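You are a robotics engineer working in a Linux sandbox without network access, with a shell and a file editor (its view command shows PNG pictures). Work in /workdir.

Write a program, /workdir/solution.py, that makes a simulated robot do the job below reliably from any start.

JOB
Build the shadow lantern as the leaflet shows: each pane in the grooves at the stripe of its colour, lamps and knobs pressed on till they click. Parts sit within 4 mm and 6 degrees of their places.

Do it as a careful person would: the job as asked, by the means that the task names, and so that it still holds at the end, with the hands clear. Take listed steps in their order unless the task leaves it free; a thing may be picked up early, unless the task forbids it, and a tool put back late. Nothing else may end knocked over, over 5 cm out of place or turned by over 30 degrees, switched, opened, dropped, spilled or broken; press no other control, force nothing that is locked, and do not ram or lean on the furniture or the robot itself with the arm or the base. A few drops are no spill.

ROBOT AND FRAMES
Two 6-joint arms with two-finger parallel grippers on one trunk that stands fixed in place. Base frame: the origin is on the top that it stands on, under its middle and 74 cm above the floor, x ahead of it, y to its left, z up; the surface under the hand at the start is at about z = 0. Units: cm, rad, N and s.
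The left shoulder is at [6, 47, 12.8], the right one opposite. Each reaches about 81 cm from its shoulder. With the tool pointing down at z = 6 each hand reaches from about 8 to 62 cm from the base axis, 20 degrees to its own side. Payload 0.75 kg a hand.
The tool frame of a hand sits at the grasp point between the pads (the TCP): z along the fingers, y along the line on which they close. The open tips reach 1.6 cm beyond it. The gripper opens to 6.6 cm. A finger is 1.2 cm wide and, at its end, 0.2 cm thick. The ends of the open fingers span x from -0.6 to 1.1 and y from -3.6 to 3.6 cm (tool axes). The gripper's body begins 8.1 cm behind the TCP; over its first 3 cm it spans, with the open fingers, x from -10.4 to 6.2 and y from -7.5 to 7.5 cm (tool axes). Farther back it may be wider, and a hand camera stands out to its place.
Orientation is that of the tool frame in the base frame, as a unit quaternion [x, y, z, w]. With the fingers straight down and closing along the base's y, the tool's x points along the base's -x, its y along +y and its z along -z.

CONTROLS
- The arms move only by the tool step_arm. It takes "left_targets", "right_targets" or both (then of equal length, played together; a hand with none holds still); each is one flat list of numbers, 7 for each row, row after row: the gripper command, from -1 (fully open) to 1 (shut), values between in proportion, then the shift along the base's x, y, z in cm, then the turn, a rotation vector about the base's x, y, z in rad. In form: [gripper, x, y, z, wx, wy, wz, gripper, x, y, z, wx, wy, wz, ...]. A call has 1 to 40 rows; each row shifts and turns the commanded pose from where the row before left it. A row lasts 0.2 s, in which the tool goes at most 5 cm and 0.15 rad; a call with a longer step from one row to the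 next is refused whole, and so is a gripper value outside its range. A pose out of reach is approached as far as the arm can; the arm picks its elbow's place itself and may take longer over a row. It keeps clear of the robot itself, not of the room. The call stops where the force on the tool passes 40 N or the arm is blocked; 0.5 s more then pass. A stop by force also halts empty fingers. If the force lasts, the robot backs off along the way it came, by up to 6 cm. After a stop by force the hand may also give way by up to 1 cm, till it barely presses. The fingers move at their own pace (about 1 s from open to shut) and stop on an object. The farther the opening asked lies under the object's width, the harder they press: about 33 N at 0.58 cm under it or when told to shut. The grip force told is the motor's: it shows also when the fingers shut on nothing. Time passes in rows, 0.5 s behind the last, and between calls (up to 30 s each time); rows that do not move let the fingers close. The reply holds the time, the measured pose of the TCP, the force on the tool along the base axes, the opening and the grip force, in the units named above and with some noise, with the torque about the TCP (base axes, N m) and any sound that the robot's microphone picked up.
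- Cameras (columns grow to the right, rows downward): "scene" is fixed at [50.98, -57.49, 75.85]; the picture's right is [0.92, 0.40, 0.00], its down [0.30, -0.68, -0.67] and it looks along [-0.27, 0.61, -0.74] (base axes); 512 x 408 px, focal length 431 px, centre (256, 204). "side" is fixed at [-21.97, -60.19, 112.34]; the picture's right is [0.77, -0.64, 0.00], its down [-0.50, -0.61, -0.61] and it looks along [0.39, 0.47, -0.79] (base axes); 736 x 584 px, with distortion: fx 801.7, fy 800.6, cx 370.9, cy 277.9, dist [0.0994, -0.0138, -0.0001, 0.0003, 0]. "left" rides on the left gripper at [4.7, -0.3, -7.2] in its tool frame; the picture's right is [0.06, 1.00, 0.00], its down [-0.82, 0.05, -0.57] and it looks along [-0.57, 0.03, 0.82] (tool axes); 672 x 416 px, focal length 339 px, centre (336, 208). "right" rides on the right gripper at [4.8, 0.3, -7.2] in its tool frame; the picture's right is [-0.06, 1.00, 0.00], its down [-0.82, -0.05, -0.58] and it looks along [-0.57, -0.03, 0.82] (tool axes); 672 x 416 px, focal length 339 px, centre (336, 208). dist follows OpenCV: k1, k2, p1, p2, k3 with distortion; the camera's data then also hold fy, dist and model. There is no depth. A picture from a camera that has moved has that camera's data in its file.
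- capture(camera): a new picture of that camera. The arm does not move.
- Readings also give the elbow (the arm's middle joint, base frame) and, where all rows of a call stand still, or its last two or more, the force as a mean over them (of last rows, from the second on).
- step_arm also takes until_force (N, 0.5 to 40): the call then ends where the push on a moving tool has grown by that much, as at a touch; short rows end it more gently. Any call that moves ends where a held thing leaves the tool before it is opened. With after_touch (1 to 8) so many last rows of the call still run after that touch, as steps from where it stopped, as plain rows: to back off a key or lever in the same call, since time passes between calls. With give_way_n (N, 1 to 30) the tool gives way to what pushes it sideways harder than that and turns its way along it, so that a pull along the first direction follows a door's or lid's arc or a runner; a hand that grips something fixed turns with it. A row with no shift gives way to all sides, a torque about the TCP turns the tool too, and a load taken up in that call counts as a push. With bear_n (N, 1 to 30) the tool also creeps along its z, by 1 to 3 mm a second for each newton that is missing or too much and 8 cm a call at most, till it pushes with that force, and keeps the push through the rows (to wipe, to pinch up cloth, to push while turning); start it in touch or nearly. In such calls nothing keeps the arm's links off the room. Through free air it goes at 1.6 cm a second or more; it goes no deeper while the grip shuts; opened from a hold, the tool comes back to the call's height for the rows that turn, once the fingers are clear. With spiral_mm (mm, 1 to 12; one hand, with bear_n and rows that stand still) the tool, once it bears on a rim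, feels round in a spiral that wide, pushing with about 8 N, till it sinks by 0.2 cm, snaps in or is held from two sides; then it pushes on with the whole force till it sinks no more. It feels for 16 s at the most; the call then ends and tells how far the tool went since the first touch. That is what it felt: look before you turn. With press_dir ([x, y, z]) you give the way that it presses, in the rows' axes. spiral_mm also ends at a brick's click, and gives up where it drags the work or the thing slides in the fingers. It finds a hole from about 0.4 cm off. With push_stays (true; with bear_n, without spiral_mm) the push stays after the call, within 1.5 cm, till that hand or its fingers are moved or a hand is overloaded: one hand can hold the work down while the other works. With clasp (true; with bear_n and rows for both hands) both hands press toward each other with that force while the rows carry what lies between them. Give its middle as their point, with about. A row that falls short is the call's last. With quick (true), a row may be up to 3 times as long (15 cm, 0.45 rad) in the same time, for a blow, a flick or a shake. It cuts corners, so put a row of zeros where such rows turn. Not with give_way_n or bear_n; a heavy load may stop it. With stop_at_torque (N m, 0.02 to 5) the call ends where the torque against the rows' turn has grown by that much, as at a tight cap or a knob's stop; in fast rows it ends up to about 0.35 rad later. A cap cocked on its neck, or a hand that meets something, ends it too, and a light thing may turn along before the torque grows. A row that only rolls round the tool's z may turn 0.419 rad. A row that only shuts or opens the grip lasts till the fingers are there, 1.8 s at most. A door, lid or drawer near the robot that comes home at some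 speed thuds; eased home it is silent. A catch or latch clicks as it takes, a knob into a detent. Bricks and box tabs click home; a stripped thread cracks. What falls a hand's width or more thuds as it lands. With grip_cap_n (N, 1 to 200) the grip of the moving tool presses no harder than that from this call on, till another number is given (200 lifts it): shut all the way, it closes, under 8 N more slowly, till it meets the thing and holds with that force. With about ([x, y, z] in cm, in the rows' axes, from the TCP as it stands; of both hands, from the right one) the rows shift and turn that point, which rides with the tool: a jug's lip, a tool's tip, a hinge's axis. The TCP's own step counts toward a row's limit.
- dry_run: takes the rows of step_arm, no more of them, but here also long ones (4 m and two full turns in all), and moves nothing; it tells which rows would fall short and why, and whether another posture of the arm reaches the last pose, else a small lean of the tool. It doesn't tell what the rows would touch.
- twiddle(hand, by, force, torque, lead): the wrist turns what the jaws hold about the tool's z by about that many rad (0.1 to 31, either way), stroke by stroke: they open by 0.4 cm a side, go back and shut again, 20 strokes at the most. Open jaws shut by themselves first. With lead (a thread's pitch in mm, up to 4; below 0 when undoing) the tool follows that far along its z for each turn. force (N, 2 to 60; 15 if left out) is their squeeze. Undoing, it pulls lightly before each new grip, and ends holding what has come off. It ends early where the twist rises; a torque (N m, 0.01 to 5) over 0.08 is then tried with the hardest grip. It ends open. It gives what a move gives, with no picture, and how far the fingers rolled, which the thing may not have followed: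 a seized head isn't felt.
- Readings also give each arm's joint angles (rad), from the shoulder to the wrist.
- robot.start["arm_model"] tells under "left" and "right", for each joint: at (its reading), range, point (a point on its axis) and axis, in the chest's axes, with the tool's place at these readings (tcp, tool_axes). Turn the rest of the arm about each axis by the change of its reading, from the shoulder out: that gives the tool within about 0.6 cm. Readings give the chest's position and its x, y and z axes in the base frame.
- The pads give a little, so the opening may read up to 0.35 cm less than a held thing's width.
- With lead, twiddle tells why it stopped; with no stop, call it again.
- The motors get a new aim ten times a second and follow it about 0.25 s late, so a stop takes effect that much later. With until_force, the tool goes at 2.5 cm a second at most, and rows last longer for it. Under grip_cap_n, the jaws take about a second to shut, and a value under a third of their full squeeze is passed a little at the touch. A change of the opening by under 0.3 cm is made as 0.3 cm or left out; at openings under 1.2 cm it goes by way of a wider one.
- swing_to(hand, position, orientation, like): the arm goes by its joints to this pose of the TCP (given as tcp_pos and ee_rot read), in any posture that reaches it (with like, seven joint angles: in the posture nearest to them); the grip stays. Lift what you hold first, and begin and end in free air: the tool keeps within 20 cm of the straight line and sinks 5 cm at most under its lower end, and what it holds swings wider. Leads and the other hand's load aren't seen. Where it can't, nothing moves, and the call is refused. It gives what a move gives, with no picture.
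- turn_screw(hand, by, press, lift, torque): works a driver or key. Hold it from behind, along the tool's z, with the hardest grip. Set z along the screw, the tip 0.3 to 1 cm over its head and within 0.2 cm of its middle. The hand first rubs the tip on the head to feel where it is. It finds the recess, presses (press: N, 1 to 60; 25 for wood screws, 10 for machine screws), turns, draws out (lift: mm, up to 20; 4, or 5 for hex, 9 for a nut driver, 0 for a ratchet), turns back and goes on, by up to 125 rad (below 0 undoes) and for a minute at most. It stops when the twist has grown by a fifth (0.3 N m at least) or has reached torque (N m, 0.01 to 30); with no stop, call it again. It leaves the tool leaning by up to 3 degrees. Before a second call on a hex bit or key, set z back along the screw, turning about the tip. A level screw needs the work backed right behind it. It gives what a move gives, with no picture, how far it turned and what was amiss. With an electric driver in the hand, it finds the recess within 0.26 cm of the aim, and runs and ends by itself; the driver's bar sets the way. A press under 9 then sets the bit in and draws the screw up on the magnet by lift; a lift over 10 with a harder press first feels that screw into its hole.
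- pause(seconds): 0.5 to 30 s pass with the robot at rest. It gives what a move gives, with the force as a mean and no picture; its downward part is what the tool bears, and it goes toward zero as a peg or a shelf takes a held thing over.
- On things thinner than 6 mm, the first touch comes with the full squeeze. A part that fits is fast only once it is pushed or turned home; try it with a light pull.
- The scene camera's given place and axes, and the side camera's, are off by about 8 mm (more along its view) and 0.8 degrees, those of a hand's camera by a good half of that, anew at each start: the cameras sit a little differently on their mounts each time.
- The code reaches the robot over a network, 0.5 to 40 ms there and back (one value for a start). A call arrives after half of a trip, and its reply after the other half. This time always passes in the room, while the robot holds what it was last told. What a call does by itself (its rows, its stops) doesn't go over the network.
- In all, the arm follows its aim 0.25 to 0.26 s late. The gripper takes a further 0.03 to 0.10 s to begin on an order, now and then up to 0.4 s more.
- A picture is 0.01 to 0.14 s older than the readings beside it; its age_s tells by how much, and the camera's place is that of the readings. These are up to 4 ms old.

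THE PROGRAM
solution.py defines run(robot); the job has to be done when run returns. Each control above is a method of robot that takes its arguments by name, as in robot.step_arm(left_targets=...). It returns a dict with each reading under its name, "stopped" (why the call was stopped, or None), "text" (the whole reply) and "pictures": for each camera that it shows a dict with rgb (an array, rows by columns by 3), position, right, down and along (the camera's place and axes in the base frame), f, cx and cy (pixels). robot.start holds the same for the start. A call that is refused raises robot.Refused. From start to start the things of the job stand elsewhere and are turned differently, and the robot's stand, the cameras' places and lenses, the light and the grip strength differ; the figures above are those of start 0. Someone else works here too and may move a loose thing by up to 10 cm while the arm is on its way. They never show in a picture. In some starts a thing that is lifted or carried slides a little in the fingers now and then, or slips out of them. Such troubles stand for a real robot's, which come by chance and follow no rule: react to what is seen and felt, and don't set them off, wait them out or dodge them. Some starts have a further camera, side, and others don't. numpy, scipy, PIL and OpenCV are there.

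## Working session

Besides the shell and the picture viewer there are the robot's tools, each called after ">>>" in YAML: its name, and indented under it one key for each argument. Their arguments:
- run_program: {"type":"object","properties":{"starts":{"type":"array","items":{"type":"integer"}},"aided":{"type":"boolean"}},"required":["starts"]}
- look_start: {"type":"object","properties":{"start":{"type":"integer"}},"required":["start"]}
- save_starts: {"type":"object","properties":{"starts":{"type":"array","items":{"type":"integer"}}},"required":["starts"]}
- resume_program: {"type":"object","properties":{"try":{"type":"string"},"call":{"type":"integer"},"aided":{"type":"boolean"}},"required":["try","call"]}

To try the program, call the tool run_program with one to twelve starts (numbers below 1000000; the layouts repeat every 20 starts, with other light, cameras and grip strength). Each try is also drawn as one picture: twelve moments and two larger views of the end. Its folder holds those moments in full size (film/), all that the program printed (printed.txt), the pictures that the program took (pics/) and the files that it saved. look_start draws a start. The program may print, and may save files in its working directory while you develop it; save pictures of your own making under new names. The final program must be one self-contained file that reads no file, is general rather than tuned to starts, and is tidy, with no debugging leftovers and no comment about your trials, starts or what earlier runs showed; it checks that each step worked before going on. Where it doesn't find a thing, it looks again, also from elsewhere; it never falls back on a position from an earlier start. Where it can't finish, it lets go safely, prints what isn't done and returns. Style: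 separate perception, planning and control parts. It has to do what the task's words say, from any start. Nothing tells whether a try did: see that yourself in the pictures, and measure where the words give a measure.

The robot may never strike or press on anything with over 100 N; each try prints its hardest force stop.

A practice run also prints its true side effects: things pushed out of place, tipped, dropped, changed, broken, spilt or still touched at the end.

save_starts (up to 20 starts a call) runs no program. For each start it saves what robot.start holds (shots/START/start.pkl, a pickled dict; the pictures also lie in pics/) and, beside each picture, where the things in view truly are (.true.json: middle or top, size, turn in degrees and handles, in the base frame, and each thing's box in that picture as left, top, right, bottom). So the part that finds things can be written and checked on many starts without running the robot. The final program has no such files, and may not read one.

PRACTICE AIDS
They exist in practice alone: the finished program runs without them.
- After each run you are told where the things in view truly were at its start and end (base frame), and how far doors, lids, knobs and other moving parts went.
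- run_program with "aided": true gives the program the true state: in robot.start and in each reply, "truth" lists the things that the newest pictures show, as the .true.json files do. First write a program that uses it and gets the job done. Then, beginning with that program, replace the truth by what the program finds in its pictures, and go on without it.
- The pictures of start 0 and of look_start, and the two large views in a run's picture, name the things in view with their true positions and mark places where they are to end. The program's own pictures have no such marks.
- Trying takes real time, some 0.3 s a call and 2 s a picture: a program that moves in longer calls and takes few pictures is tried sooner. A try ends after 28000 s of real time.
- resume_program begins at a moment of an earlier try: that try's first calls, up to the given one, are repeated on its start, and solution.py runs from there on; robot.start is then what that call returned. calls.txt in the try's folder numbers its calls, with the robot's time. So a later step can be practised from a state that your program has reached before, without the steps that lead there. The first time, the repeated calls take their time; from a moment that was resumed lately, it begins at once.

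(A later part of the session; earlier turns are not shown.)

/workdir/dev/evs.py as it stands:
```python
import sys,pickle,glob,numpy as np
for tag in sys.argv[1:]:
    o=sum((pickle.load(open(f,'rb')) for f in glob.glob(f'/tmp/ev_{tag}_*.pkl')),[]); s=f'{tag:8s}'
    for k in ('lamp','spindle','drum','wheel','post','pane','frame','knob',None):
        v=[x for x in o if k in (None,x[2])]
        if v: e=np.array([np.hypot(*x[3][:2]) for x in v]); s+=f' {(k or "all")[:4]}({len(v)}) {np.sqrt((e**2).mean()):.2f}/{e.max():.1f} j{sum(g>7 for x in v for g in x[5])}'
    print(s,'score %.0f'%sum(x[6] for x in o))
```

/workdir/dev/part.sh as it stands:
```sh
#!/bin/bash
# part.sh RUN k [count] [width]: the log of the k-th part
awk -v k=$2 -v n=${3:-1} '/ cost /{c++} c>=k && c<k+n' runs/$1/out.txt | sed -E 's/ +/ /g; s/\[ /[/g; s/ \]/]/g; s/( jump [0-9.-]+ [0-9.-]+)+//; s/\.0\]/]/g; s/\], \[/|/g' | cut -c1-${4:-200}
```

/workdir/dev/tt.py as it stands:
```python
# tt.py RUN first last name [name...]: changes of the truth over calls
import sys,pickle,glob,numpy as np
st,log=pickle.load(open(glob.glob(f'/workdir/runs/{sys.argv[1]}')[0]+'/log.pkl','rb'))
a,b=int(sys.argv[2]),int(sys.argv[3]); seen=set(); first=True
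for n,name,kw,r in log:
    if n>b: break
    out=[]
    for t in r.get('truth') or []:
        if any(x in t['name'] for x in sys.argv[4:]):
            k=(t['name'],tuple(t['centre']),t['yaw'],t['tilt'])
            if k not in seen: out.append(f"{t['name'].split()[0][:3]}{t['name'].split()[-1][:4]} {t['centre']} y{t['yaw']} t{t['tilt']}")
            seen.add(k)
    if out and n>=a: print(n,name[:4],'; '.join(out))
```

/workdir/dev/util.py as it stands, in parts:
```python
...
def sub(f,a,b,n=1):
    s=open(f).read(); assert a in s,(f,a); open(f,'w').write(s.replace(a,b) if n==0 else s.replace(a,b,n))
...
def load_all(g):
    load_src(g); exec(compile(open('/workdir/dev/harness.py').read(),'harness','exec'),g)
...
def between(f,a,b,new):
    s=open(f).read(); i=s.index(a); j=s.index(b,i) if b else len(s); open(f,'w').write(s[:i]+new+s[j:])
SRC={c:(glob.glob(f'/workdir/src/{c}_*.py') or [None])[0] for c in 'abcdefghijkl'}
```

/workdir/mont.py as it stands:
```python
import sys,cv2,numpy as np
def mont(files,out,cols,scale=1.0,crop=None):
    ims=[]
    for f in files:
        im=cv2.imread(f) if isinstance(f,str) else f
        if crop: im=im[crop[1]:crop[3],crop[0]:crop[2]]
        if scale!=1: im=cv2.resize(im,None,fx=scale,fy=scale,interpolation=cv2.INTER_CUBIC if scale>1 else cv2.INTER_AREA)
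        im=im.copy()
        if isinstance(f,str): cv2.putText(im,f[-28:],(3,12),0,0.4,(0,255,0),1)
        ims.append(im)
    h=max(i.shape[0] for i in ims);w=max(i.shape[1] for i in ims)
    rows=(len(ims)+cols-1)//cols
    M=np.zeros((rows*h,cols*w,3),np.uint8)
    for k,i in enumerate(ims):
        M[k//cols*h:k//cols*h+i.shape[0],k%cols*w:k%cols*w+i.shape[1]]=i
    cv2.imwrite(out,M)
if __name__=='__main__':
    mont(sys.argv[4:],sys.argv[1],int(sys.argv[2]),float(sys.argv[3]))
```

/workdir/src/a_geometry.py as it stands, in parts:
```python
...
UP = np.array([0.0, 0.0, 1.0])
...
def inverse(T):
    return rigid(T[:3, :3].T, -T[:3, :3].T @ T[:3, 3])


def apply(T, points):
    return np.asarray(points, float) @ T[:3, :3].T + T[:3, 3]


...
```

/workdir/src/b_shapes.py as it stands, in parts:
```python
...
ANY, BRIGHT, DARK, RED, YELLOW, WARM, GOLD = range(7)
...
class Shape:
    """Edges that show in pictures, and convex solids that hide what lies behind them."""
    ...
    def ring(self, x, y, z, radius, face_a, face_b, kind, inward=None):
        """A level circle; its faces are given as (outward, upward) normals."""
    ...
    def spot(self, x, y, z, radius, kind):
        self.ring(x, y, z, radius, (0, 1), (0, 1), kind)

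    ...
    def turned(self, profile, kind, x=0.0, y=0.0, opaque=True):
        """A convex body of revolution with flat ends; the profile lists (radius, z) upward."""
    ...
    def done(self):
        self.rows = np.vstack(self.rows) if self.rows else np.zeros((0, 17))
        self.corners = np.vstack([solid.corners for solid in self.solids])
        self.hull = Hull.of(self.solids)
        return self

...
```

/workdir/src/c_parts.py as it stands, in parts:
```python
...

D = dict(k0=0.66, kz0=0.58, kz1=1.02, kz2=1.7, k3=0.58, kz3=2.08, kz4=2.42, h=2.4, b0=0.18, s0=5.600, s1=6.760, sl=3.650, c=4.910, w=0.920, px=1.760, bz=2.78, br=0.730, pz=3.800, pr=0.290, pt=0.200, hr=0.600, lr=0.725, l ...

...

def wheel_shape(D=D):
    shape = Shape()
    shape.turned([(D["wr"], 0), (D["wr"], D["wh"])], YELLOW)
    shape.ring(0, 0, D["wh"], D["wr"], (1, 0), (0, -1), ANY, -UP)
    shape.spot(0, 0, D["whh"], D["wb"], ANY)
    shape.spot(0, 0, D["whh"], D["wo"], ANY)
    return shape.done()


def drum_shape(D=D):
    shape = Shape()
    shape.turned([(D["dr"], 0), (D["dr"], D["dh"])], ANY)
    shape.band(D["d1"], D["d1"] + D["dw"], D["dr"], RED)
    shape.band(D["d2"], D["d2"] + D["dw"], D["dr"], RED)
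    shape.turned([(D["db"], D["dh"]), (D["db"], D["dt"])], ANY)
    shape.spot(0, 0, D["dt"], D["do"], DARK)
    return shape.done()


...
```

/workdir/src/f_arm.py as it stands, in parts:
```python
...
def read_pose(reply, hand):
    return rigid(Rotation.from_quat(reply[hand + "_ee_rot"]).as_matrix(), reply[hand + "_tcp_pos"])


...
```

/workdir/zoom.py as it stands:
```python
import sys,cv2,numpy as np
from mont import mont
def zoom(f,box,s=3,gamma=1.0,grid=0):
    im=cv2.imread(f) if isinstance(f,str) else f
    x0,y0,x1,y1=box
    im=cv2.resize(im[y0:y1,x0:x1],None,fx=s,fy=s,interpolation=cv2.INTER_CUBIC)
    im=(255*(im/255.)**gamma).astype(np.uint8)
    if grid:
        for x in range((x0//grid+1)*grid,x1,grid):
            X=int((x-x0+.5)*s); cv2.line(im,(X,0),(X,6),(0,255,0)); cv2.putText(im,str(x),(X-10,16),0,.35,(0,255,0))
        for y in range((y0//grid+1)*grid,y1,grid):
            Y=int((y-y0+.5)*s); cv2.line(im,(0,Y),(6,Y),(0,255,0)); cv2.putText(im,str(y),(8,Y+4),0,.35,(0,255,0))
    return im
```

View /workdir/v/a.png

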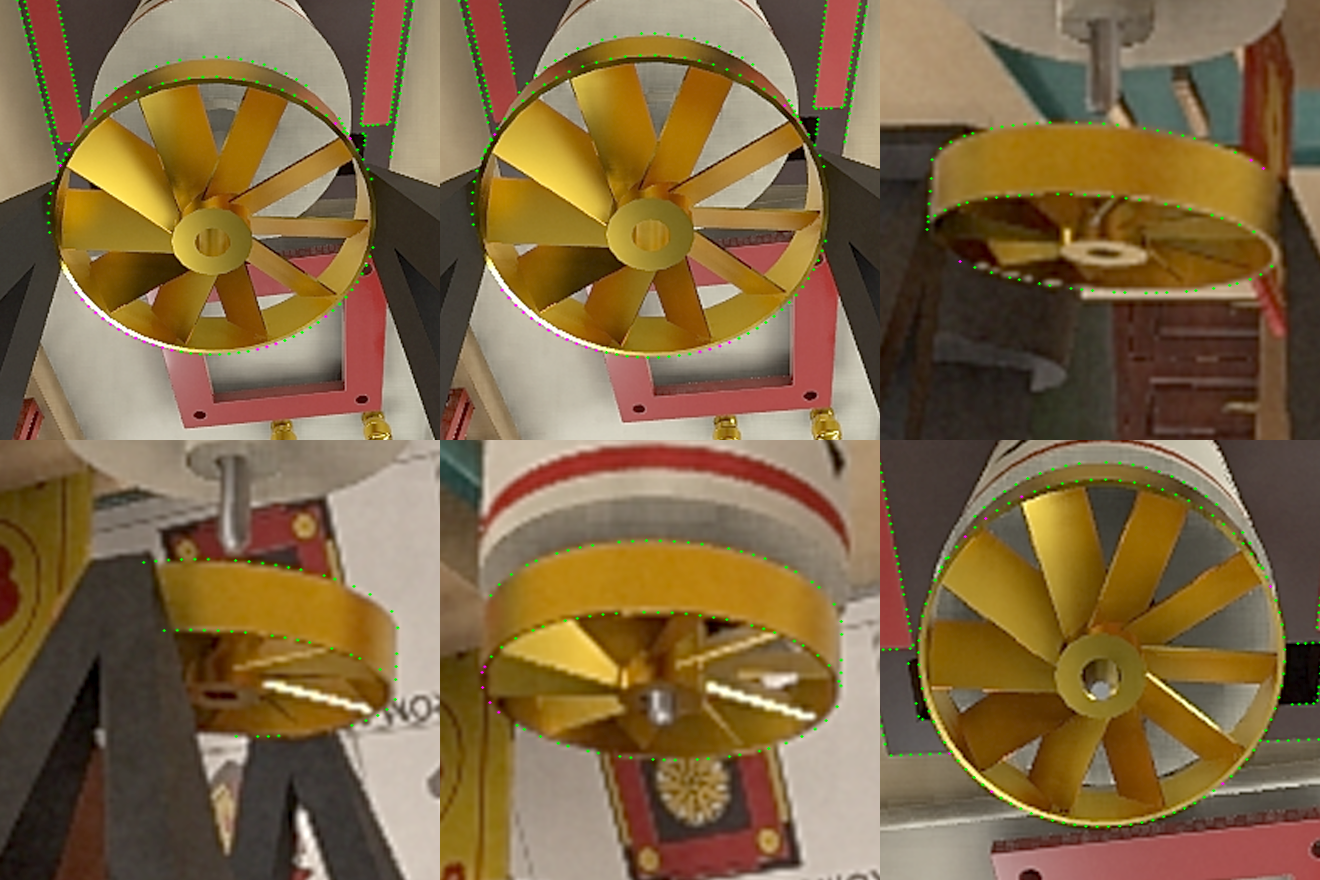

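```bash
cd /workdir; dev/p - <<'EOF'
from util import *
between(SRC['c'],'def wheel_shape','def drum_shape','''def wheel_shape(D=D):
    shape = Shape()
    shape.turned([(D["wr"], 0), (D["wr"], D["wh"])], YELLOW, opaque=False)
    shape.turned([(D["wr"], 0), (D["wr"], 0.85)], None)
    shape.ring(0, 0, D["wh"], D["wr"], (1, 0), (0, -1), ANY, -UP)
    shape.spot(0, 0, D["whh"], D["wb"], ANY)
    shape.spot(0, 0, D["whh"], D["wo"], ANY)
    return shape.done()


''')
sub(SRC['c'],'wh=1.02','wh=1.05'); sub(SRC['c'],'whh=1.000','whh=1.05')
EOF
time dev/p dev/m4.py WHEEL "wheel_shape(Q)" wb,wo,whh,wr,wh 030_start402 030_start407 030_start413 030_start418 030_start410 032_start501 032_start503 032_start505 032_start508 032_start510 032_start514 032_start516 032_start519 | head -12
```

```text
26 samples 6498.635824434423
0.08 6158 {'wb': 0.7, 'wo': 0.27, 'whh': 1.21, 'wr': 2.81, 'wh': 1.05}
0.04 4896 {'wb': 0.7, 'wo': 0.31, 'whh': 1.17, 'wr': 2.81, 'wh': 1.01}
0.02 4744 {'wb': 0.7, 'wo': 0.31, 'whh': 1.13, 'wr': 2.81, 'wh': 1.01}
[  0.95 451.  ] [-0.124  0.013 -0.063 -0.019  0.007 -0.066]
[  0.93 232.  ] [-0.026 -0.052 -0.07   0.001 -0.002  0.   ]
[  0.94 465.  ] [-0.116  0.003  0.146 -0.017  0.007  0.   ]
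[  0.93 245.  ] [-0.025  0.003 -0.031  0.001 -0.002  0.   ]
[  0.97 369.  ] [-0.129 -0.005  0.126 -0.004  0.     0.   ]
[  0.9 226. ] [ 0.052 -0.025 -0.066  0.003 -0.003 -0.001]
[  0.91 442.  ] [-0.121 -0.003  0.112 -0.023  0.005 -0.   ]
[  0.83 231.  ] [ 0.014  0.008 -0.071  0.005 -0.001 -0.   ]
real	1m16.968s
user	1m14.049s
sys	0m1.703s
```

```bash
cd /workdir; nproc; dev/p - <<'EOF'
from util import *
sub(SRC['c'],'wh=1.05','wh=1.01'); sub(SRC['c'],'whh=1.05','whh=1.13'); sub(SRC['c'],'wo=0.270','wo=0.31')
sub('dev/ev.py',"""g=[float(b)-float(a) for a,b in re.findall(r'jump (\\S+) (\\S+)',buf.getvalue())]; sco=sum(float(a) for a,b in re.findall(r'jump (\\S+) (\\S+)',buf.getvalue()))""","""g=[99]*buf.getvalue().count('jump!'); sco=0""")
EOF
cat > dev/evv.sh <<'EOF'
#!/bin/bash
# evv.sh TAG patch [kinds]
dev/p dev/ev.py $1_1 "$2" ${3:-all} 030_start402 030_start407 030_start413 032_start501 032_start503 032_start505 032_start508 032_start510 & dev/p dev/ev.py $1_2 "$2" ${3:-all} 030_start418 030_start410 030_start414 032_start511 032_start514 032_start516 032_start517 032_start519; wait; dev/p dev/evs.py $1
EOF
cat > dev/evd.py <<'EOF'
import sys,pickle,glob,numpy as np
np.set_printoptions(precision=1,suppress=True)
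for o in sorted(sum((pickle.load(open(f,'rb')) for f in glob.glob(f'/tmp/ev_{sys.argv[1]}_*.pkl')),[]),key=lambda x:x[0]):
    if np.hypot(*o[3][:2])>float(sys.argv[2]): print(o[0],o[1],o[2],o[3],'%.3f'%o[4],len(o[5]))
EOF
time dev/evv.sh new "" wheel; dev/p dev/evd.py new 0
dev/evv.sh old "
def f():
    shape = Shape()
    shape.turned([(2.81, 0), (2.81, 1.02)], YELLOW)
    shape.spot(0, 0, 1.02, .7, ANY)
    return shape.done()
WHEEL.shape=f()" wheel;  dev/p dev/evd.py old 0
```

```text
2
new      whee(16) 1.17/2.1 j5 all(16) 1.17/2.1 j5 score 0
030_start402 177 wheel [-0.9  0.3 -1. ] 0.047 0
030_start407 175 wheel [ 0.2 -0.4 -0.9] 0.047 1
030_start410 173 wheel [-1.1 -0.2  0.5] 0.052 1
030_start413 177 wheel [ 0.1 -0.2 -1. ] 0.058 0
030_start414 173 wheel [ 0.7 -0.4 -0.6] 0.065 0
030_start418 190 wheel [ 1.  -0.4 -1.4] 0.050 0
032_start501 182 wheel [ 0.3 -1.3 -0.7] 0.067 0
032_start503 207 wheel [ 0.8  1.1 -0.1] 0.054 0
032_start505 207 wheel [-0.5  1.4 -0.4] 0.041 1
032_start508 187 wheel [ 0.9  0.2 -0.2] 0.063 0
032_start510 194 wheel [ 0.2  0.5 -0.7] 0.051 0
032_start511 203 wheel [ 1.6 -1.4 -0.5] 0.194 2
032_start514 180 wheel [-0.9  0.8 -0.5] 0.061 0
032_start516 181 wheel [ 0.8  0.6 -2.2] 0.063 0
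032_start517 177 wheel [ 1.1 -1.1 -1.4] 0.074 0
032_start519 202 wheel [ 0.5 -0.9 -1.8] 0.071 0
old      whee(16) 1.30/3.0 j5 all(16) 1.30/3.0 j5 score 0
030_start402 177 wheel [-1.   0.7 -0.1] 0.057 0
030_start407 175 wheel [0.6 0.1 0.7] 0.056 0
030_start410 173 wheel [-1.1 -0.3  1.4] 0.056 1
030_start413 177 wheel [ 0.3 -0.2  0.1] 0.061 0
030_start414 173 wheel [ 1.  -0.8  1. ] 0.071 1
030_start418 190 wheel [ 1.1 -0.1 -0.7] 0.052 0
032_start501 182 wheel [ 0.3 -1.2  0.5] 0.068 0
032_start503 207 wheel [0.3 1.2 1.1] 0.057 0
032_start505 207 wheel [-0.3  1.3  0.7] 0.044 0
032_start508 187 wheel [0.8 0.2 0.8] 0.064 0
032_start510 194 wheel [-0.1  0.2  0.3] 0.056 0
032_start511 203 wheel [-2.6 -1.6  0.5] 0.055 2
032_start514 180 wheel [-1.   0.9  0.6] 0.065 0
032_start516 181 wheel [0.  0.6 0.6] 0.066 0
032_start517 177 wheel [ 1.3 -1.2 -0. ] 0.071 1
032_start519 202 wheel [ 0.5 -0.9 -0.4] 0.074 0
real	0m10.534s
user	0m19.948s
sys	0m0.414s
```

```bash
cd /workdir; dev/p - <<'EOF'
import pickle,glob,re
for o in sum((pickle.load(open(f,'rb')) for f in glob.glob('/tmp/ev_new_*.pkl')),[]):
    if o[0][-3:] in ('511','517','407','410','505'): print(o[0]); print(re.sub(' +',' ',o[8]))
EOF
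dev/p dev/tt.py 032_start517 160 190 wheel spindle drum base
```

```text
030_start407
 jump -0/16 spot right vane wheel [[0.86, 146.0]] [ 18.808 -33.343 1.671]
 spot left base [[0.95, 239.0], [1.0, 8.0], [0.97, 114.0], [0.0, 0.0], [0.9, 8.0]] [25.78 -3.873 1.848]
 jump -1/16 look right [[0.73, 146.0], [0.99, 190.0], [0.0, 0.0]] doubt 0.088 grip [-0.226 -0.007 0.3 -0.008 0. -0. ] off [ 1.5 3.8 5.6 -16.2 17.9 -3.3]
 jump! 26/16 look right [[0.94, 145.0], [1.0, 174.0], [0.0, 0.0]] doubt 0.084 grip [-0.109 0.002 0.137 -0.013 0.013 -0. ] off [ 1.6 -0.2 7.4 34.8 3.5 3.1]
 look left [[0.98, 89.0], [0.93, 101.0], [0.62, 8.0]] doubt 0.065 grip [-0.113 0.002 0.144 -0.012 0.009 -0. ] off [ 1.3 0.7 7.9 39.8 0.3 3.7]
 jump 2/9 look left [[0.98, 85.0], [0.57, 23.0], [0.88, 8.0]] doubt 0.047 grip [-0.112 0.002 0.141 -0.012 0.01 -0. ] off [ 1. -0. 8.1 41.9 -1.2 3.1]

032_start505
 jump 0/16 spot right vane wheel [[0.83, 144.0]] [ 19.535 -34.257 1.669]
 spot left base [[0.94, 238.0], [1.0, 7.0], [0.95, 112.0], [0.0, 0.0], [0.89, 9.0]] [20.602 -5.066 1.88 ]
 jump! 21/15 look right [[0.92, 143.0], [1.0, 121.0], [0.0, 0.0]] doubt 0.246 grip [ 0.102 -0.005 0.067 -0.015 0.014 -0. ] off [ 2.2 -3. 16.6 -27.6 16.5 -1.7]
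 jump 2/16 look right [[0.89, 143.0], [1.0, 126.0], [0.0, 0.0]] doubt 0.107 grip [ 0.102 -0.005 0.068 -0.017 0.014 -0. ] off [ 1.2 -0.9 8.8 13.2 8.3 0.7]
 look left [[0.9, 64.0], [0.9, 172.0], [0.0, 0.0]] doubt 0.072 grip [ 0.102 -0.005 0.067 -0.016 0.014 0. ] off [ 0.4 -0.3 9.3 17.8 9.6 0.9]
 look left [[0.93, 78.0], [1.0, 19.0], [1.0, 8.0]] doubt 0.054 grip [ 0.101 -0.005 0.068 -0.015 0.013 -0. ] off [ 0.1 -0.3 10. 21.3 5.5 1. ]
 look left [[0.9, 93.0], [0.91, 66.0], [1.0, 9.0]] doubt 0.041 grip [ 0.101 -0.005 0.067 -0.014 0.012 -0. ] off [ 0.2 -0.3 10.4 23.8 5. 0.7]

030_start410
 spot right vane wheel [[0.89, 140.0]] [ 19.055 -33.339 1.61 ]
 spot left base [[0.92, 243.0], [1.0, 8.0], [0.95, 115.0], [0.86, 7.0], [0.0, 0.0]] [27.034 -4.957 1.894]
 look right [[0.94, 142.0], [1.0, 123.0], [0.0, 0.0]] doubt 0.113 grip [ 0.087 0.004 0.17 -0.01 0.023 0. ] off [ 4.1 6.3 3. -30.8 16.3 -2.3]
 look right [[0.96, 141.0], [1.0, 117.0], [0.0, 0.0]] doubt 0.109 grip [ 0.087 0.005 0.167 -0.014 0.023 0. ] off [-0.9 3.4 12.8 48.4 8.1 -1.4]
 jump! 15/11 look left [[0.9, 70.0], [0.82, 57.0], [1.0, 14.0]] doubt 0.093 grip [-0.069 0.004 0.073 -0.01 0.009 0. ] off [-2.5 4.1 14.4 58.7 -0.5 -1.1]
 jump 2/14 look left [[0.95, 74.0], [0.72, 101.0], [1.0, 12.0]] doubt 0.052 grip [-0.044 0.001 0.067 -0.008 0.007 0. ] off [-2. 3.6 15.1 59.7 -3. -1.7]

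032_start511
 jump 2/16 spot right vane wheel [[0.87, 146.0]] [ 18.224 -28.482 1.519]
 spot left base [[0.96, 240.0], [0.83, 6.0], [0.98, 128.0], [0.0, 0.0], [0.71, 7.0]] [21.846 -0.477 1.995]
 jump 10/16 look right [[0.84, 143.0], [0.96, 187.0], [0.0, 0.0]] doubt 0.099 grip [-0.091 -0.013 -0.145 0.005 -0.026 0. ] off [ -1.1 0.9 18.3 -13.1 -18.2 1.6]
 jump 3/16 look right [[0.82, 144.0], [0.97, 191.0], [0.0, 0.0]] doubt 0.078 grip [-0.093 -0.014 -0.142 0.007 -0.028 0. ] off [ 0.3 1.4 7.8 -10.3 -21.6 1.4]
 jump! 21/12 look left [[0.9, 80.0], [0.99, 27.0], [0.83, 6.0]] doubt 0.088 grip [-0.011 -0.012 -0.351 0.007 -0.006 0. ] off [ -1. 1. 9.2 -13.1 1.8 1. ]
 look left [[0.95, 78.0], [0.91, 72.0], [0.97, 8.0]] doubt 0.063 grip [ 0.029 -0.007 -0.367 0.006 -0.007 0. ] off [ -1.8 0.2 11.2 -17.1 3.2 0.5]
 jump 11/12 jump! 12/9 look left [[0.81, 80.0], [0.96, 30.0], [1.0, 11.0]] doubt 0.194 grip [ 0.029 -0.007 -0.365 0.006 -0.007 0. ] off [ -0.6 -0.6 12.3 -13.2 2.2 1.8]

032_start517
 jump 3/16 spot right vane wheel [[0.72, 144.0]] [ 14.057 -29.787 1.556]
 spot left base [[0.97, 266.0], [1.0, 8.0], [0.98, 122.0], [0.0, 0.0], [0.75, 8.0]] [16.979 0.77 1.946]
 jump 5/15 look right [[0.88, 139.0], [0.99, 160.0], [0.0, 0.0]] doubt 0.116 grip [ 0.551 0.02 0.027 0.002 0. -0. ] off [-2.7 -3.5 18.5 -4.5 2.8 -8. ]
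 look right [[0.91, 139.0], [1.0, 162.0], [0.0, 0.0]] doubt 0.085 grip [ 0.552 0.02 0.024 0.004 0.001 -0. ] off [-2.5 2.6 4.8 35.8 7.1 -1.7]
 look left [[0.95, 85.0], [0.99, 115.0], [0.5, 6.0]] doubt 0.074 grip [ 0.552 0.02 0.026 0.004 -0.001 -0. ] off [-1.8 1.3 5.6 39.1 6.7 -1.5]

170 step vanwhee [13.3, -30.1, 3.9] y-90.0 t0
172 step vanwhee [15.8, 0.2, 15.8] y-88.0 t0
174 step vanwhee [15.8, 0.7, 14.5] y-88.0 t2
176 step vanwhee [15.8, 0.7, 14.6] y-88.0 t2
178 step vanwhee [16.0, 0.5, 14.4] y-88.0 t3
179 step vanwhee [16.0, 0.7, 14.4] y-88.0 t2
180 step bamspin [16.1, 0.5, 7.0] y-57.0 t0; vanwhee [16.0, 0.8, 14.0] y-87.0 t1
181 step picdrum [16.1, 0.5, 8.5] y-74.0 t0; vanwhee [16.0, 0.8, 13.9] y-84.0 t15
182 step vanwhee [16.0, 0.8, 13.8] y-82.0 t33
183 step picdrum [16.1, 0.4, 8.5] y-74.0 t3; vanwhee [16.0, 0.9, 13.6] y-83.0 t45
184 step picdrum [16.1, 0.5, 8.5] y-75.0 t4; vanwhee [16.0, 1.1, 13.6] y-83.0 t44
185 step bamspin [16.1, 0.6, 7.0] y-57.0 t0; picdrum [16.1, 0.5, 8.5] y-75.0 t3; vanwhee [16.0, 1.0, 13.6] y-83.0 t43
186 step picdrum [16.1, 0.5, 8.5] y-75.0 t0; vanwhee [16.1, 0.8, 13.5] y-86.0 t30
```

```bash
cd /workdir; bash dev/part.sh 032_start503 12 2 230 | cut -c1-230 | tail -42; dev/p dev/tt.py 032_start503 530 575 pane | tail -12
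```

```text
 sink 10.04 [0.7 0.8 -99.1 4.3 -4.2 -1.7] F -2.3
 sink 10.91 [0.8 0.9 -108.2 4.3 -4.5 -1.7] F -2.4
 sink 11.15 [-0.8 0.7 -110.9 3.5 3.5 4.2] F -0.8
 jump! 28/17 jump -37/81 spot left right yellow pane [[1.0, 70|0.89, 71|0.66, 123|0.93, 149|1.0, 10|0.95, 167|0.79, 138|0.0, 0|0.0, 0|0.85, 111|0.68, 171|0.92, 137|0.92, 89]] [31.205 0.612 7.425]
 confirm [0.66 123.] [-0.084 0.362 -0.334 -0.005 0.001 0.004]
Setback: the yellow pane does not sit right.
!! the yellow pane does not sit right call 542
 jump 5/57 jump 0/56 spot left base [[1.0, 156|0.97, 150|0.11, 29|0.97, 49|0.8, 5|0.94, 35|0.98, 86|0.0, 0|0.0, 0|0.95, 81|0.96, 111|0.65, 64|0.7, 75]] [36.228 0.201 1.89]
 jump 3/9 jump -1/55 spot left yellow pane [[0.99, 199|0.94, 122|0.57, 28|0.84, 5|1.0, 5|0.92, 61|0.94, 73|0.0, 0|0.0, 0|0.96, 99|0.72, 105|0.93, 46|0.81, 60]] [31.28 0.538 7.427]
 jump! 65/14 jump -4/56 spot left yellow pane [[1.0, 151|0.82, 62|0.99, 104|0.79, 42|1.0, 4|0.88, 36|0.79, 68|0.0, 0|0.0, 0|0.82, 40|0.95, 153|0.92, 105|0.8, 59]] [31.218 0.134 7.717]
 jump -5/100 spot left right yellow pane [[0.99, 293|0.99, 103|0.93, 107|0.94, 65|0.0, 0|0.93, 60|0.81, 83|0.0, 0|0.0, 0|0.93, 124|0.86, 263|0.91, 261|0.93, 194]] [31.178 0.045 7.683]
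 confirm [0.93 107.] [-0.117 -0.047 -0.105 0.003 0.003 0.007]
 == done call 557 clock 1077.6 true [([31.1, -0.8, 7.8|2.4, 13.1], -90.0, 0)] mine [31.178 0.045 7.683] base [([36.1, -0.7, 1.9], 0.0)] [36.179 0.088 -0.079] drag [3. 13. 5. 3. 5. 4.]
red pane right tilt 15 cost 0.8 [-0. -4.91 2.5]
 spot right red pane [[1.0, 78|0.94, 47]] [40.048 -19.04 6.082]
 grasp error [-0.003 0.041 -0.01 -0.002 0.001 -0.001] gap 0.2 error [-0.028 -0.052 0.024 0.002 -0.001 -0.]
 jump -2/51 spot left base [[0.99, 146|0.95, 77|0.97, 54|0.68, 22|0.0, 0|0.83, 6|0.87, 42|0.0, 0|0.0, 0|1.0, 94|0.91, 174|0.77, 88|0.73, 37]] [36.186 0.064 1.927]
 look right [[0.91, 37|1.0, 13|0.0, 0|0.85, 39]] doubt 0.470 grip [-0.092 0.014 -0.052 0.004 0.051 -0.001] off [-3.6 0.5 38.6 -1.8 45.3 3.5]
 look right [[0.92, 37|1.0, 14|0.0, 0|1.0, 32]] doubt 0.453 grip [-0.1 0.015 -0.055 0.004 0.056 -0.001] off [-1.4 1.2 24.2 -4.5 12. 3.3]
 jump 3/15 look left [[1.0, 283|0.0, 0|0.76, 79|0.7, 56]] doubt 0.045 grip [-0.131 0.005 0.097 0.002 0.058 -0.] off [0.5 0.6 21.7 -2.8 19. 3.4]
 look left [[0.98, 177|0.0, 0|0.99, 74|0.86, 72]] doubt 0.045 grip [-0.119 0.005 0.095 0.001 0.057 0.] off [0.8 0.7 22.3 0.3 16.1 -1.7]
 look left [[1.0, 272|0.0, 0|0.92, 60|0.87, 45]] doubt 0.031 grip [-0.117 0.006 0.088 0.001 0.057 -0.] off [0.8 0.8 22.9 1.7 15. -1.6]
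 == over call 576 clock 1122.7 true [([36.2, -5.6, 21|15.5, 26.4], 180.0, 1)] mine [36.355 -4.797 21.004] base [([36.1, -0.7, 1.9], 0.0)] [36.174 0.065 -0.05] drag [3. 15. 6. 3. 3. 4.]
 hover [0.8 -0.7 1.1]
 peck 0 [0. 0.] hover [0.2 -0.1 1.4]
 sink 0.22 [-1.3 0.9 -1.7 6.5 1.4 -0.2] F -2.1
 sink 0.47 [0.1 -0.2 -7.2 -3.6 0.5 1.] F -1.7
 look left right [[0.96, 286]] doubt 0.075 grip [-0.121 0.006 0.089 0.002 0.057 -0.] off [-0.2 -0.1 -7.7 -4.6 -1.7 1.2]
 sink 1.15 [-0.8 -0.7 -11.1 1.3 4.3 -0.] F -1.0
 sink 1.78 [-0.1 0.3 -18. 2.2 2. -1.1] F -0.6
 sink 2.80 [-0.2 -0.3 -27.2 -1.3 2.4 -0.3] F -1.5
 sink 3.72 [0.2 0.5 -36.8 4. -0.4 -0.3] F 0.0
 sink 4.68 [0.9 -1.2 -47.7 -3.3 -2.1 -1.8] F -0.1
 sink 5.77 [0. -0.4 -56.3 0.3 -1. -4.9] F -1.3
 sink 6.63 [-0.9 -0. -67.1 -0.3 2.1 1.] F -1.4
 sink 7.71 [0.2 -0.3 -78.4 1.5 -3.1 -1.6] F -0.1
 sink 8.84 [-0.1 0.6 -89.4 -0.3 -1.8 2.6] F -0.5
 sink 9.94 [-0.4 1.1 -100.6 -0.1 0.1 8.5] F -0.6
 sink 11.06 [0.1 0.9 -109.6 -2.7 -3.3 8.3] F 5.2
 jump -4/12 jump -1/68 spot left right red pane [[1.0, 28|0.99, 120|0.96, 98|0.63, 84|0.92, 47|0.86, 14|0.81, 118|0.75, 174|0.0, 0|0.0, 0|1.0, 9|0.79, 71|0.88, 91|0.92, 156]] [36.199 -4.907 7.633]
 confirm [0.63 84.] [0.054 0.03 -0.165 -0.002 0.004 0.018]
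 == done call 599 clock 1154.7 true [([36.2, -5.6, 7.8|2.4, 13.1], -180.0, 0)] mine [36.199 -4.907 7.633] base [([36.1, -0.7, 1.9], 0.0)] [36.171 0.082 -0.059] drag [3. 14. 6. 4. 4. 1.]
532 step yelpane [31.3, -0.7, 10.7] y-90.0 t0
533 step yelpane [31.3, -0.8, 9.8] y-90.0 t0
534 step yelpane [31.3, -0.8, 9.0] y-90.0 t1
535 step yelpane [31.3, -0.7, 8.1] y-90.0 t1
536 step yelpane [31.2, -0.8, 7.8] y-90.0 t1
538 step yelpane [31.1, -0.8, 7.8] y-90.0 t0
565 step redpane [39.9, -19.8, 9.5] y-91.0 t1
567 step redpane [36.2, -5.6, 22.2] y180.0 t3
569 step redpane [36.2, -5.5, 20.8] y180.0 t1
571 step redpane [36.2, -5.6, 20.8] y180.0 t1
573 step redpane [36.2, -5.6, 20.9] y180.0 t1
575 step redpane [36.2, -5.6, 21.0] y180.0 t1
```

```bash
cd /workdir; bash dev/part.sh 032_start505 16 1 260 | tail -32; echo ------; bash dev/part.sh 032_start511 15 1 260 | tail -22; bash dev/part.sh 032_start511 16 1 260 | head -8
```

```text
 look left [[0.99, 29|0.0, 0|0.78, 9]] doubt 0.168 grip [-0.174 0.008 0.086 -0. 0.003 0.] off [-0.9 -0.7 6.9 7.3 4.1 1.]
 look right [[0.87, 22|0.0, 0|0.82, 50]] doubt 0.063 grip [-0.171 0.008 0.081 -0. 0.002 0.] off [-0.7 -0.4 10.9 4.3 6.3 -1.2]
 look right [[0.81, 26|1.0, 5|0.96, 67]] doubt 0.055 grip [-0.171 0.007 0.08 -0. 0.002 0.] off [-1.2 -0.5 11.3 4. 1.8 -4.]
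 text ["right hand out of reach, approached as far as the arm can: row 9 (row 9: the arm can't take that pose from this posture; short by 0.4 cm and 0.0 rad)"]
Setback: the right arm was stopped (None).
!! the right arm was stopped (None) call 637
 jump 1/58 jump 1/54 spot right base [[1.0, 154|0.0, 0|1.0, 15|0.81, 7|0.63, 135|1.0, 7|0.0, 0|0.54, 61|0.0, 0|0.0, 0|0.97, 74|1.0, 11|0.83, 18|0.92, 88|0.8, 238|0.93, 40]] [20.413 -4.867 1.838]
 jump 3/9 look left [[0.59, 29]] doubt 0.559 grip [-0.276 0.012 0.031 -0.001 0.011 0.] off [-18.1 294.6 88.5 -244. -37.4 250.6]
 jump -2/47 jump -0/44 jump -1/43 spot right base [[0.98, 118|0.67, 6|0.57, 6|0.7, 15|0.77, 81|0.0, 0|0.0, 0|0.7, 28|0.0, 0|0.0, 0|0.72, 125|0.5, 12|0.47, 43|0.92, 73|0.78, 133|0.84, 19]] [20.42 -4.83 1.837]
 look left [[0.95, 29|0.0, 0|0.62, 8]] doubt 0.305 grip [-0.185 0.009 0.1 -0. 0.011 0.] off [2.9 -0.4 5.9 16.5 6.2 -5.1]
 look left [[0.96, 29|0.0, 0|0.86, 7]] doubt 0.246 grip [-0.189 0.008 0.111 0.001 0.015 -0.] off [0.6 -0.2 4. 10.6 3.1 4.1]
 look right [[0.93, 27|0.0, 0|0.99, 67]] doubt 0.067 grip [-0.192 0.008 0.116 -0. 0.017 0.] off [0.5 0.4 3.1 15.8 2.3 6.2]
 look right [[0.75, 28|1.0, 17|0.95, 87]] doubt 0.050 grip [-0.191 0.007 0.114 0. 0.017 -0.] off [-0.1 0.5 4.4 14. -1.2 3.2]
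 == over call 656 clock 1352.1 true [([18.4, 25.9, 1.7|0.4, 2.9], -90.0, 0)] mine [15.6 -9.918 16.99] base [([20.4, -5.0, 1.9], -89.0)] [20.437 -4.843 -0.149] drag [2. 14. 1. 1. 2. 1.]
 peck 0 [0. 0.] hover [-0.5 1.2 2.1] hover [-1.1 -0.8 3.1] hover [-0.6 0.1 -0.4]
 sink 0.22 [-1.5 -0.3 -1.6 -0.6 2.6 -5.7] F -0.2
 sink 0.46 [-0.6 -0.8 -1.7 -2.8 -0.2 0.3] F -0.5
 sink 0.61 [-0.5 -1.1 -2.1 -5.2 -0.5 0.6] F -0.2
 peck 1 [-0. 0.] hover [-1.1 0.1 -0.8] hover [0.4 -1.2 2.3] hover [-0.5 0.2 -0.3]
 sink 0.22 [-0.6 0.2 -3.1 3.8 -0.1 -0.1] F -1.0
 sink 0.61 [-0.3 0. -7.1 4.2 -0.2 0.7] F 0.0
 sink 1.13 [-0.4 -0.4 -11.3 0.2 -0. 1.3] F -0.4
 sink 1.53 [-0.5 -0.4 -11.3 -5.9 -1.1 1.7] F 1.1
 push 10 [-0.8 0.2 -11.6 -6.3 0.9 1.9] F [-0.9 3.8 6.6]
 push 15 [-0.5 -0.5 -11.6 -4. -0.5 1.6] F [-0.4 1.9 12.1]
 push 20 [-0.8 0.5 -12. -4.6 -0.3 1.8] F [0.4 -3.1 20.6]
 push 25 [-1.1 0.7 -12.1 -3.5 1.2 1.5] F [-0.4 2. 22.6]
 text ['heard: snap']
 push 30 [-0.8 0.8 -13. -2.7 1.3 1.] F [0.2 1. 26.3]
 jump -3/60 jump 5/52 jump -2/49 spot left right knob [[1.0, 14|0.0, 0|0.0, 0|0.92, 24|0.44, 110|0.0, 0|0.0, 0|0.93, 45|0.0, 0|0.0, 0|0.99, 74|0.77, 12|0.5, 57|0.9, 87|0.78, 312|0.88, 68|0.87, 64]] [15.575 -9.921 15.24]
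 confirm [0.87 64.] [-0.026 -0.002 -0.045 -0. -0. 0.]
 == done call 680 clock 1387.9 true [([18.4, 25.9, 1.7|0.4, 2.9], -90.0, 0)] mine [15.575 -9.921 15.24] base [([20.4, -5.0, 1.9], -89.0)] [20.378 -4.835 -0.128] drag [3. 14. 7. 1. 5. 1.]
------
 jump 5/11 look left [[0.9, 136|0.16, 55|0.0, 0|0.0, 0|0.0, 0|0.63, 7]] doubt 0.309 grip [-0.051 -0.011 0.084 -0.011 0.008 -0.] off [2.1 0.5 17.5 22.2 -14.7 3.6]
Setback: the base is not where it was.
!! the base is not where it was call 585
 jump 1/62 spot right base [[1.0, 185|0.02, 14|0.62, 48|0.93, 53|1.0, 143|1.0, 5|0.91, 35|0.82, 87|0.0, 0|0.0, 0|1.0, 51|0.98, 78|0.93, 41|0.98, 176]] [21.763 -0.527 1.913]
 jump 0/15 look left [[0.83, 137]] doubt 0.530 grip [-0.047 -0.008 0.098 -0.011 0.004 0.001] off [-24.3 255.5 86.7 -412.4 -43.3 463.8]
 spot right base [[1.0, 133|0.86, 14|1.0, 24|0.0, 4|0.98, 86|0.0, 0|1.0, 6|0.77, 39|0.0, 0|0.0, 0|0.98, 95|0.92, 24|0.79, 44|0.93, 98]] [21.779 -0.521 1.914]
 look left [[0.93, 138|0.0, 0|0.0, 0|0.0, 0|0.0, 0|0.5, 12]] doubt 0.559 grip [-0.044 -0.003 0.101 -0.01 0.006 0.001] off [-4.7 -0.5 13.6 15.9 8.5 -3.4]
 look left [[0.92, 138|0.0, 0|0.0, 0|0.0, 0|0.0, 0|0.75, 4]] doubt 0.430 grip [-0.045 -0.003 0.106 -0.011 0.005 0.001] off [1.4 -0.6 7.5 8.3 0.4 1.6]
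 jump 16/22 look right [[0.91, 249|0.0, 0|1.0, 52|1.0, 13|0.0, 0|0.94, 77]] doubt 0.052 grip [-0.045 -0.004 0.109 -0.011 0.005 0.001] off [0.4 -0. 6.5 4.6 9.7 -2.1]
 jump 1/22 jump 4/19 jump -2/22 look right [[0.85, 252|0.0, 0|0.39, 40|0.96, 81|0.97, 30|0.85, 44]] doubt 0.034 grip [-0.046 -0.004 0.109 -0.011 0.004 0.001] off [0.7 -0.3 7.3 1.7 11.2 -1.2]
 == over call 603 clock 1195.1 true [([22.1, -0.7, 16.6|16.1, 17.2], -98.0, 1)] mine [21.812 -0.538 16.56] base [([22.1, -0.6, 1.9], -98.0)] [21.746 -0.569 -0.057] drag [2. 14. 10. 3. 2. 6.]
 peck 0 [0. 0.] hover [3.1 1.9 -0.9] hover [0.7 0.3 0.6]
 sink 0.22 [1.1 0. -2.3 1.6 -0.5 5.8] F 1.4
 sink 0.53 [1. -0.2 -4.4 0.7 -1.3 2.] F -1.0
 sink 0.74 [0.9 -0.2 -8.2 -0.7 -1.5 0.7] F 0.0
 jump 0/30 look left right [[0.84, 389]] doubt 0.060 grip [-0.046 -0.004 0.106 -0.01 0.005 0.001] off [0.9 -0.5 -8.5 0.7 0.1 2.2]
 sink 1.32 [0.6 -0.5 -11.3 -2.6 -1.2 0.8] F 0.3
 sink 1.81 [0.7 0.4 -19.9 2.3 -0.7 1.6] F 1.1
 sink 2.28 [0.7 0.2 -20.9 -4.2 -2.2 1.8] F 5.1
 jump 17/32 jump 0/63 jump 7/33 jump -1/60 spot left right top frame [[1.0, 53|0.99, 78|1.0, 5|1.0, 5|0.66, 29|1.0, 12|0.43, 60|0.8, 136|0.0, 0|0.0, 0|0.67, 52|0.98, 53|1.0, 9|0.68, 24|0.71, 426]] [21.795 -0.493 13.73]
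 confirm [0.71 426.] [-0.034 -0.007 -0.055 -0.002 -0.001 0.001]
 == done call 619 clock 1215.1 true [([22.1, -0.6, 13.8|13.4, 14.2], -98.0, 0)] mine [21.795 -0.493 13.73] base [([22.1, -0.6, 1.9], -98.0)] [21.756 -0.511 -0.075] drag [3. 13. 9. 2. 4. 4.]
knob left tilt 15 cost 1.9 [-4.91 -4.91 14.22]
 spot left knob [[0.9, 48]] [24.135 31.447 1.616]
 grasp error [-0.139 -0.044 -0.172 -0.001 0.001 -0.] gap 1.51 error [-0.181 -0.02 -0.23 -0.002 -0.002 -0.002]
 spot right base [[1.0, 135|0.0, 0|0.94, 9|0.0, 0|1.0, 64|0.0, 0|0.0, 0|0.77, 27|0.0, 0|0.0, 0|1.0, 80|1.0, 8|1.0, 4|1.0, 79|0.82, 138]] [21.769 -0.516 1.925]
 look left [[1.0, 32|0.0, 0|0.94, 16]] doubt 0.177 grip [0.197 -0.001 0.215 -0.001 0.003 0.] off [-3.9 -1.9 15.2 10.3 9.2 -9.2]
 look left [[1.0, 32|0.0, 0|1.0, 5]] doubt 0.160 grip [0.196 -0.002 0.219 -0.002 0.003 0.] off [1.5 -1.2 2.6 9.4 0.9 2.3]
 look right [[0.89, 28|0.0, 0|1.0, 62]] doubt 0.052 grip [0.192 -0.001 0.226 -0.001 0.004 0.] off [1.3 -1.3 2.7 10.4 0.6 1.7]
 jump -2/15 look right [[0.9, 29|1.0, 19|0.64, 118]] doubt 0.048 grip [0.191 -0.001 0.227 -0.002 0.005 0.] off [1.1 -1. 4.6 7.8 -1.2 3.2]
```

```bash
cd /workdir; dev/p - <<'EOF'
from util import *
load_all(globals())
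for run,a,b in (('032_start517',160,176),('032_start511',183,200)):
    st,log=pickle.load(open(f'runs/{run}/log.pkl','rb'))
    for n,name,kw,r in log[a:b]:
        w=[t for t in r.get('truth') or [] if 'wheel' in t['name']]
        if name=='step_arm' and w and 'right_targets' in kw:
            T=read_pose(r,'right'); print(n,len(kw['right_targets'])//7,r['right_finger_gap'],r['right_finger_force'],w[0]['centre'],w[0]['tilt'],apply(inverse(T),w[0]['centre']).round(2))
EOF
grep -h -o "grip \[[^]]*\]" runs/032_*/out.txt | tr -d '[]' | awk '{ if ($2>0.35||$2<-0.35||$4>0.35||$4<-0.35) print }' | sort | uniq | wc -l; cat runs/032_start517/printed.txt | head -20
```

```text
164 20 6.58 0.1 [13.4, -30.3, 1.7] 0 [0.19 1.86 6.98]
165 1 6.58 0.0 [13.4, -30.3, 1.7] 0 [0.19 1.86 6.98]
167 9 6.58 0.1 [13.4, -30.3, 1.7] 0 [0.33 1.21 3.25]
168 8 6.58 0.0 [13.4, -30.3, 1.7] 0 [0.57 0.95 0.88]
169 1 5.46 7.9 [13.4, -30.3, 1.7] 0 [0.58 0.96 0.89]
170 7 5.46 7.6 [13.3, -30.1, 3.9] 0 [0.55 1.1  0.9 ]
172 23 5.33 8.1 [15.8, 0.2, 15.8] 0 [1.52 0.69 0.64]
174 5 5.33 8.2 [15.8, 0.7, 14.5] 2 [1.54 0.67 0.52]
186 19 6.59 0.1 [18.3, -28.8, 1.7] 0 [0.9  0.1  7.09]
187 1 6.59 0.1 [18.3, -28.8, 1.7] 0 [0.92 0.12 7.09]
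189 9 6.59 0.0 [18.3, -28.8, 1.7] 0 [ 0.65 -0.03  3.32]
190 8 6.59 0.1 [18.3, -28.8, 1.7] 0 [ 0.57 -0.    0.7 ]
191 1 5.51 8.2 [18.5, -28.7, 1.7] 0 [ 0.53 -0.19  0.72]
192 6 5.51 9.0 [18.6, -28.5, 4.0] 1 [ 0.59 -0.21  0.63]
194 29 5.51 8.8 [21.8, -0.5, 16.0] 1 [ 0.17 -0.27  0.72]
196 5 5.51 8.5 [22.0, -0.4, 15.0] 1 [ 0.1  -0.22  0.67]
31
time 1316.878569841385
```

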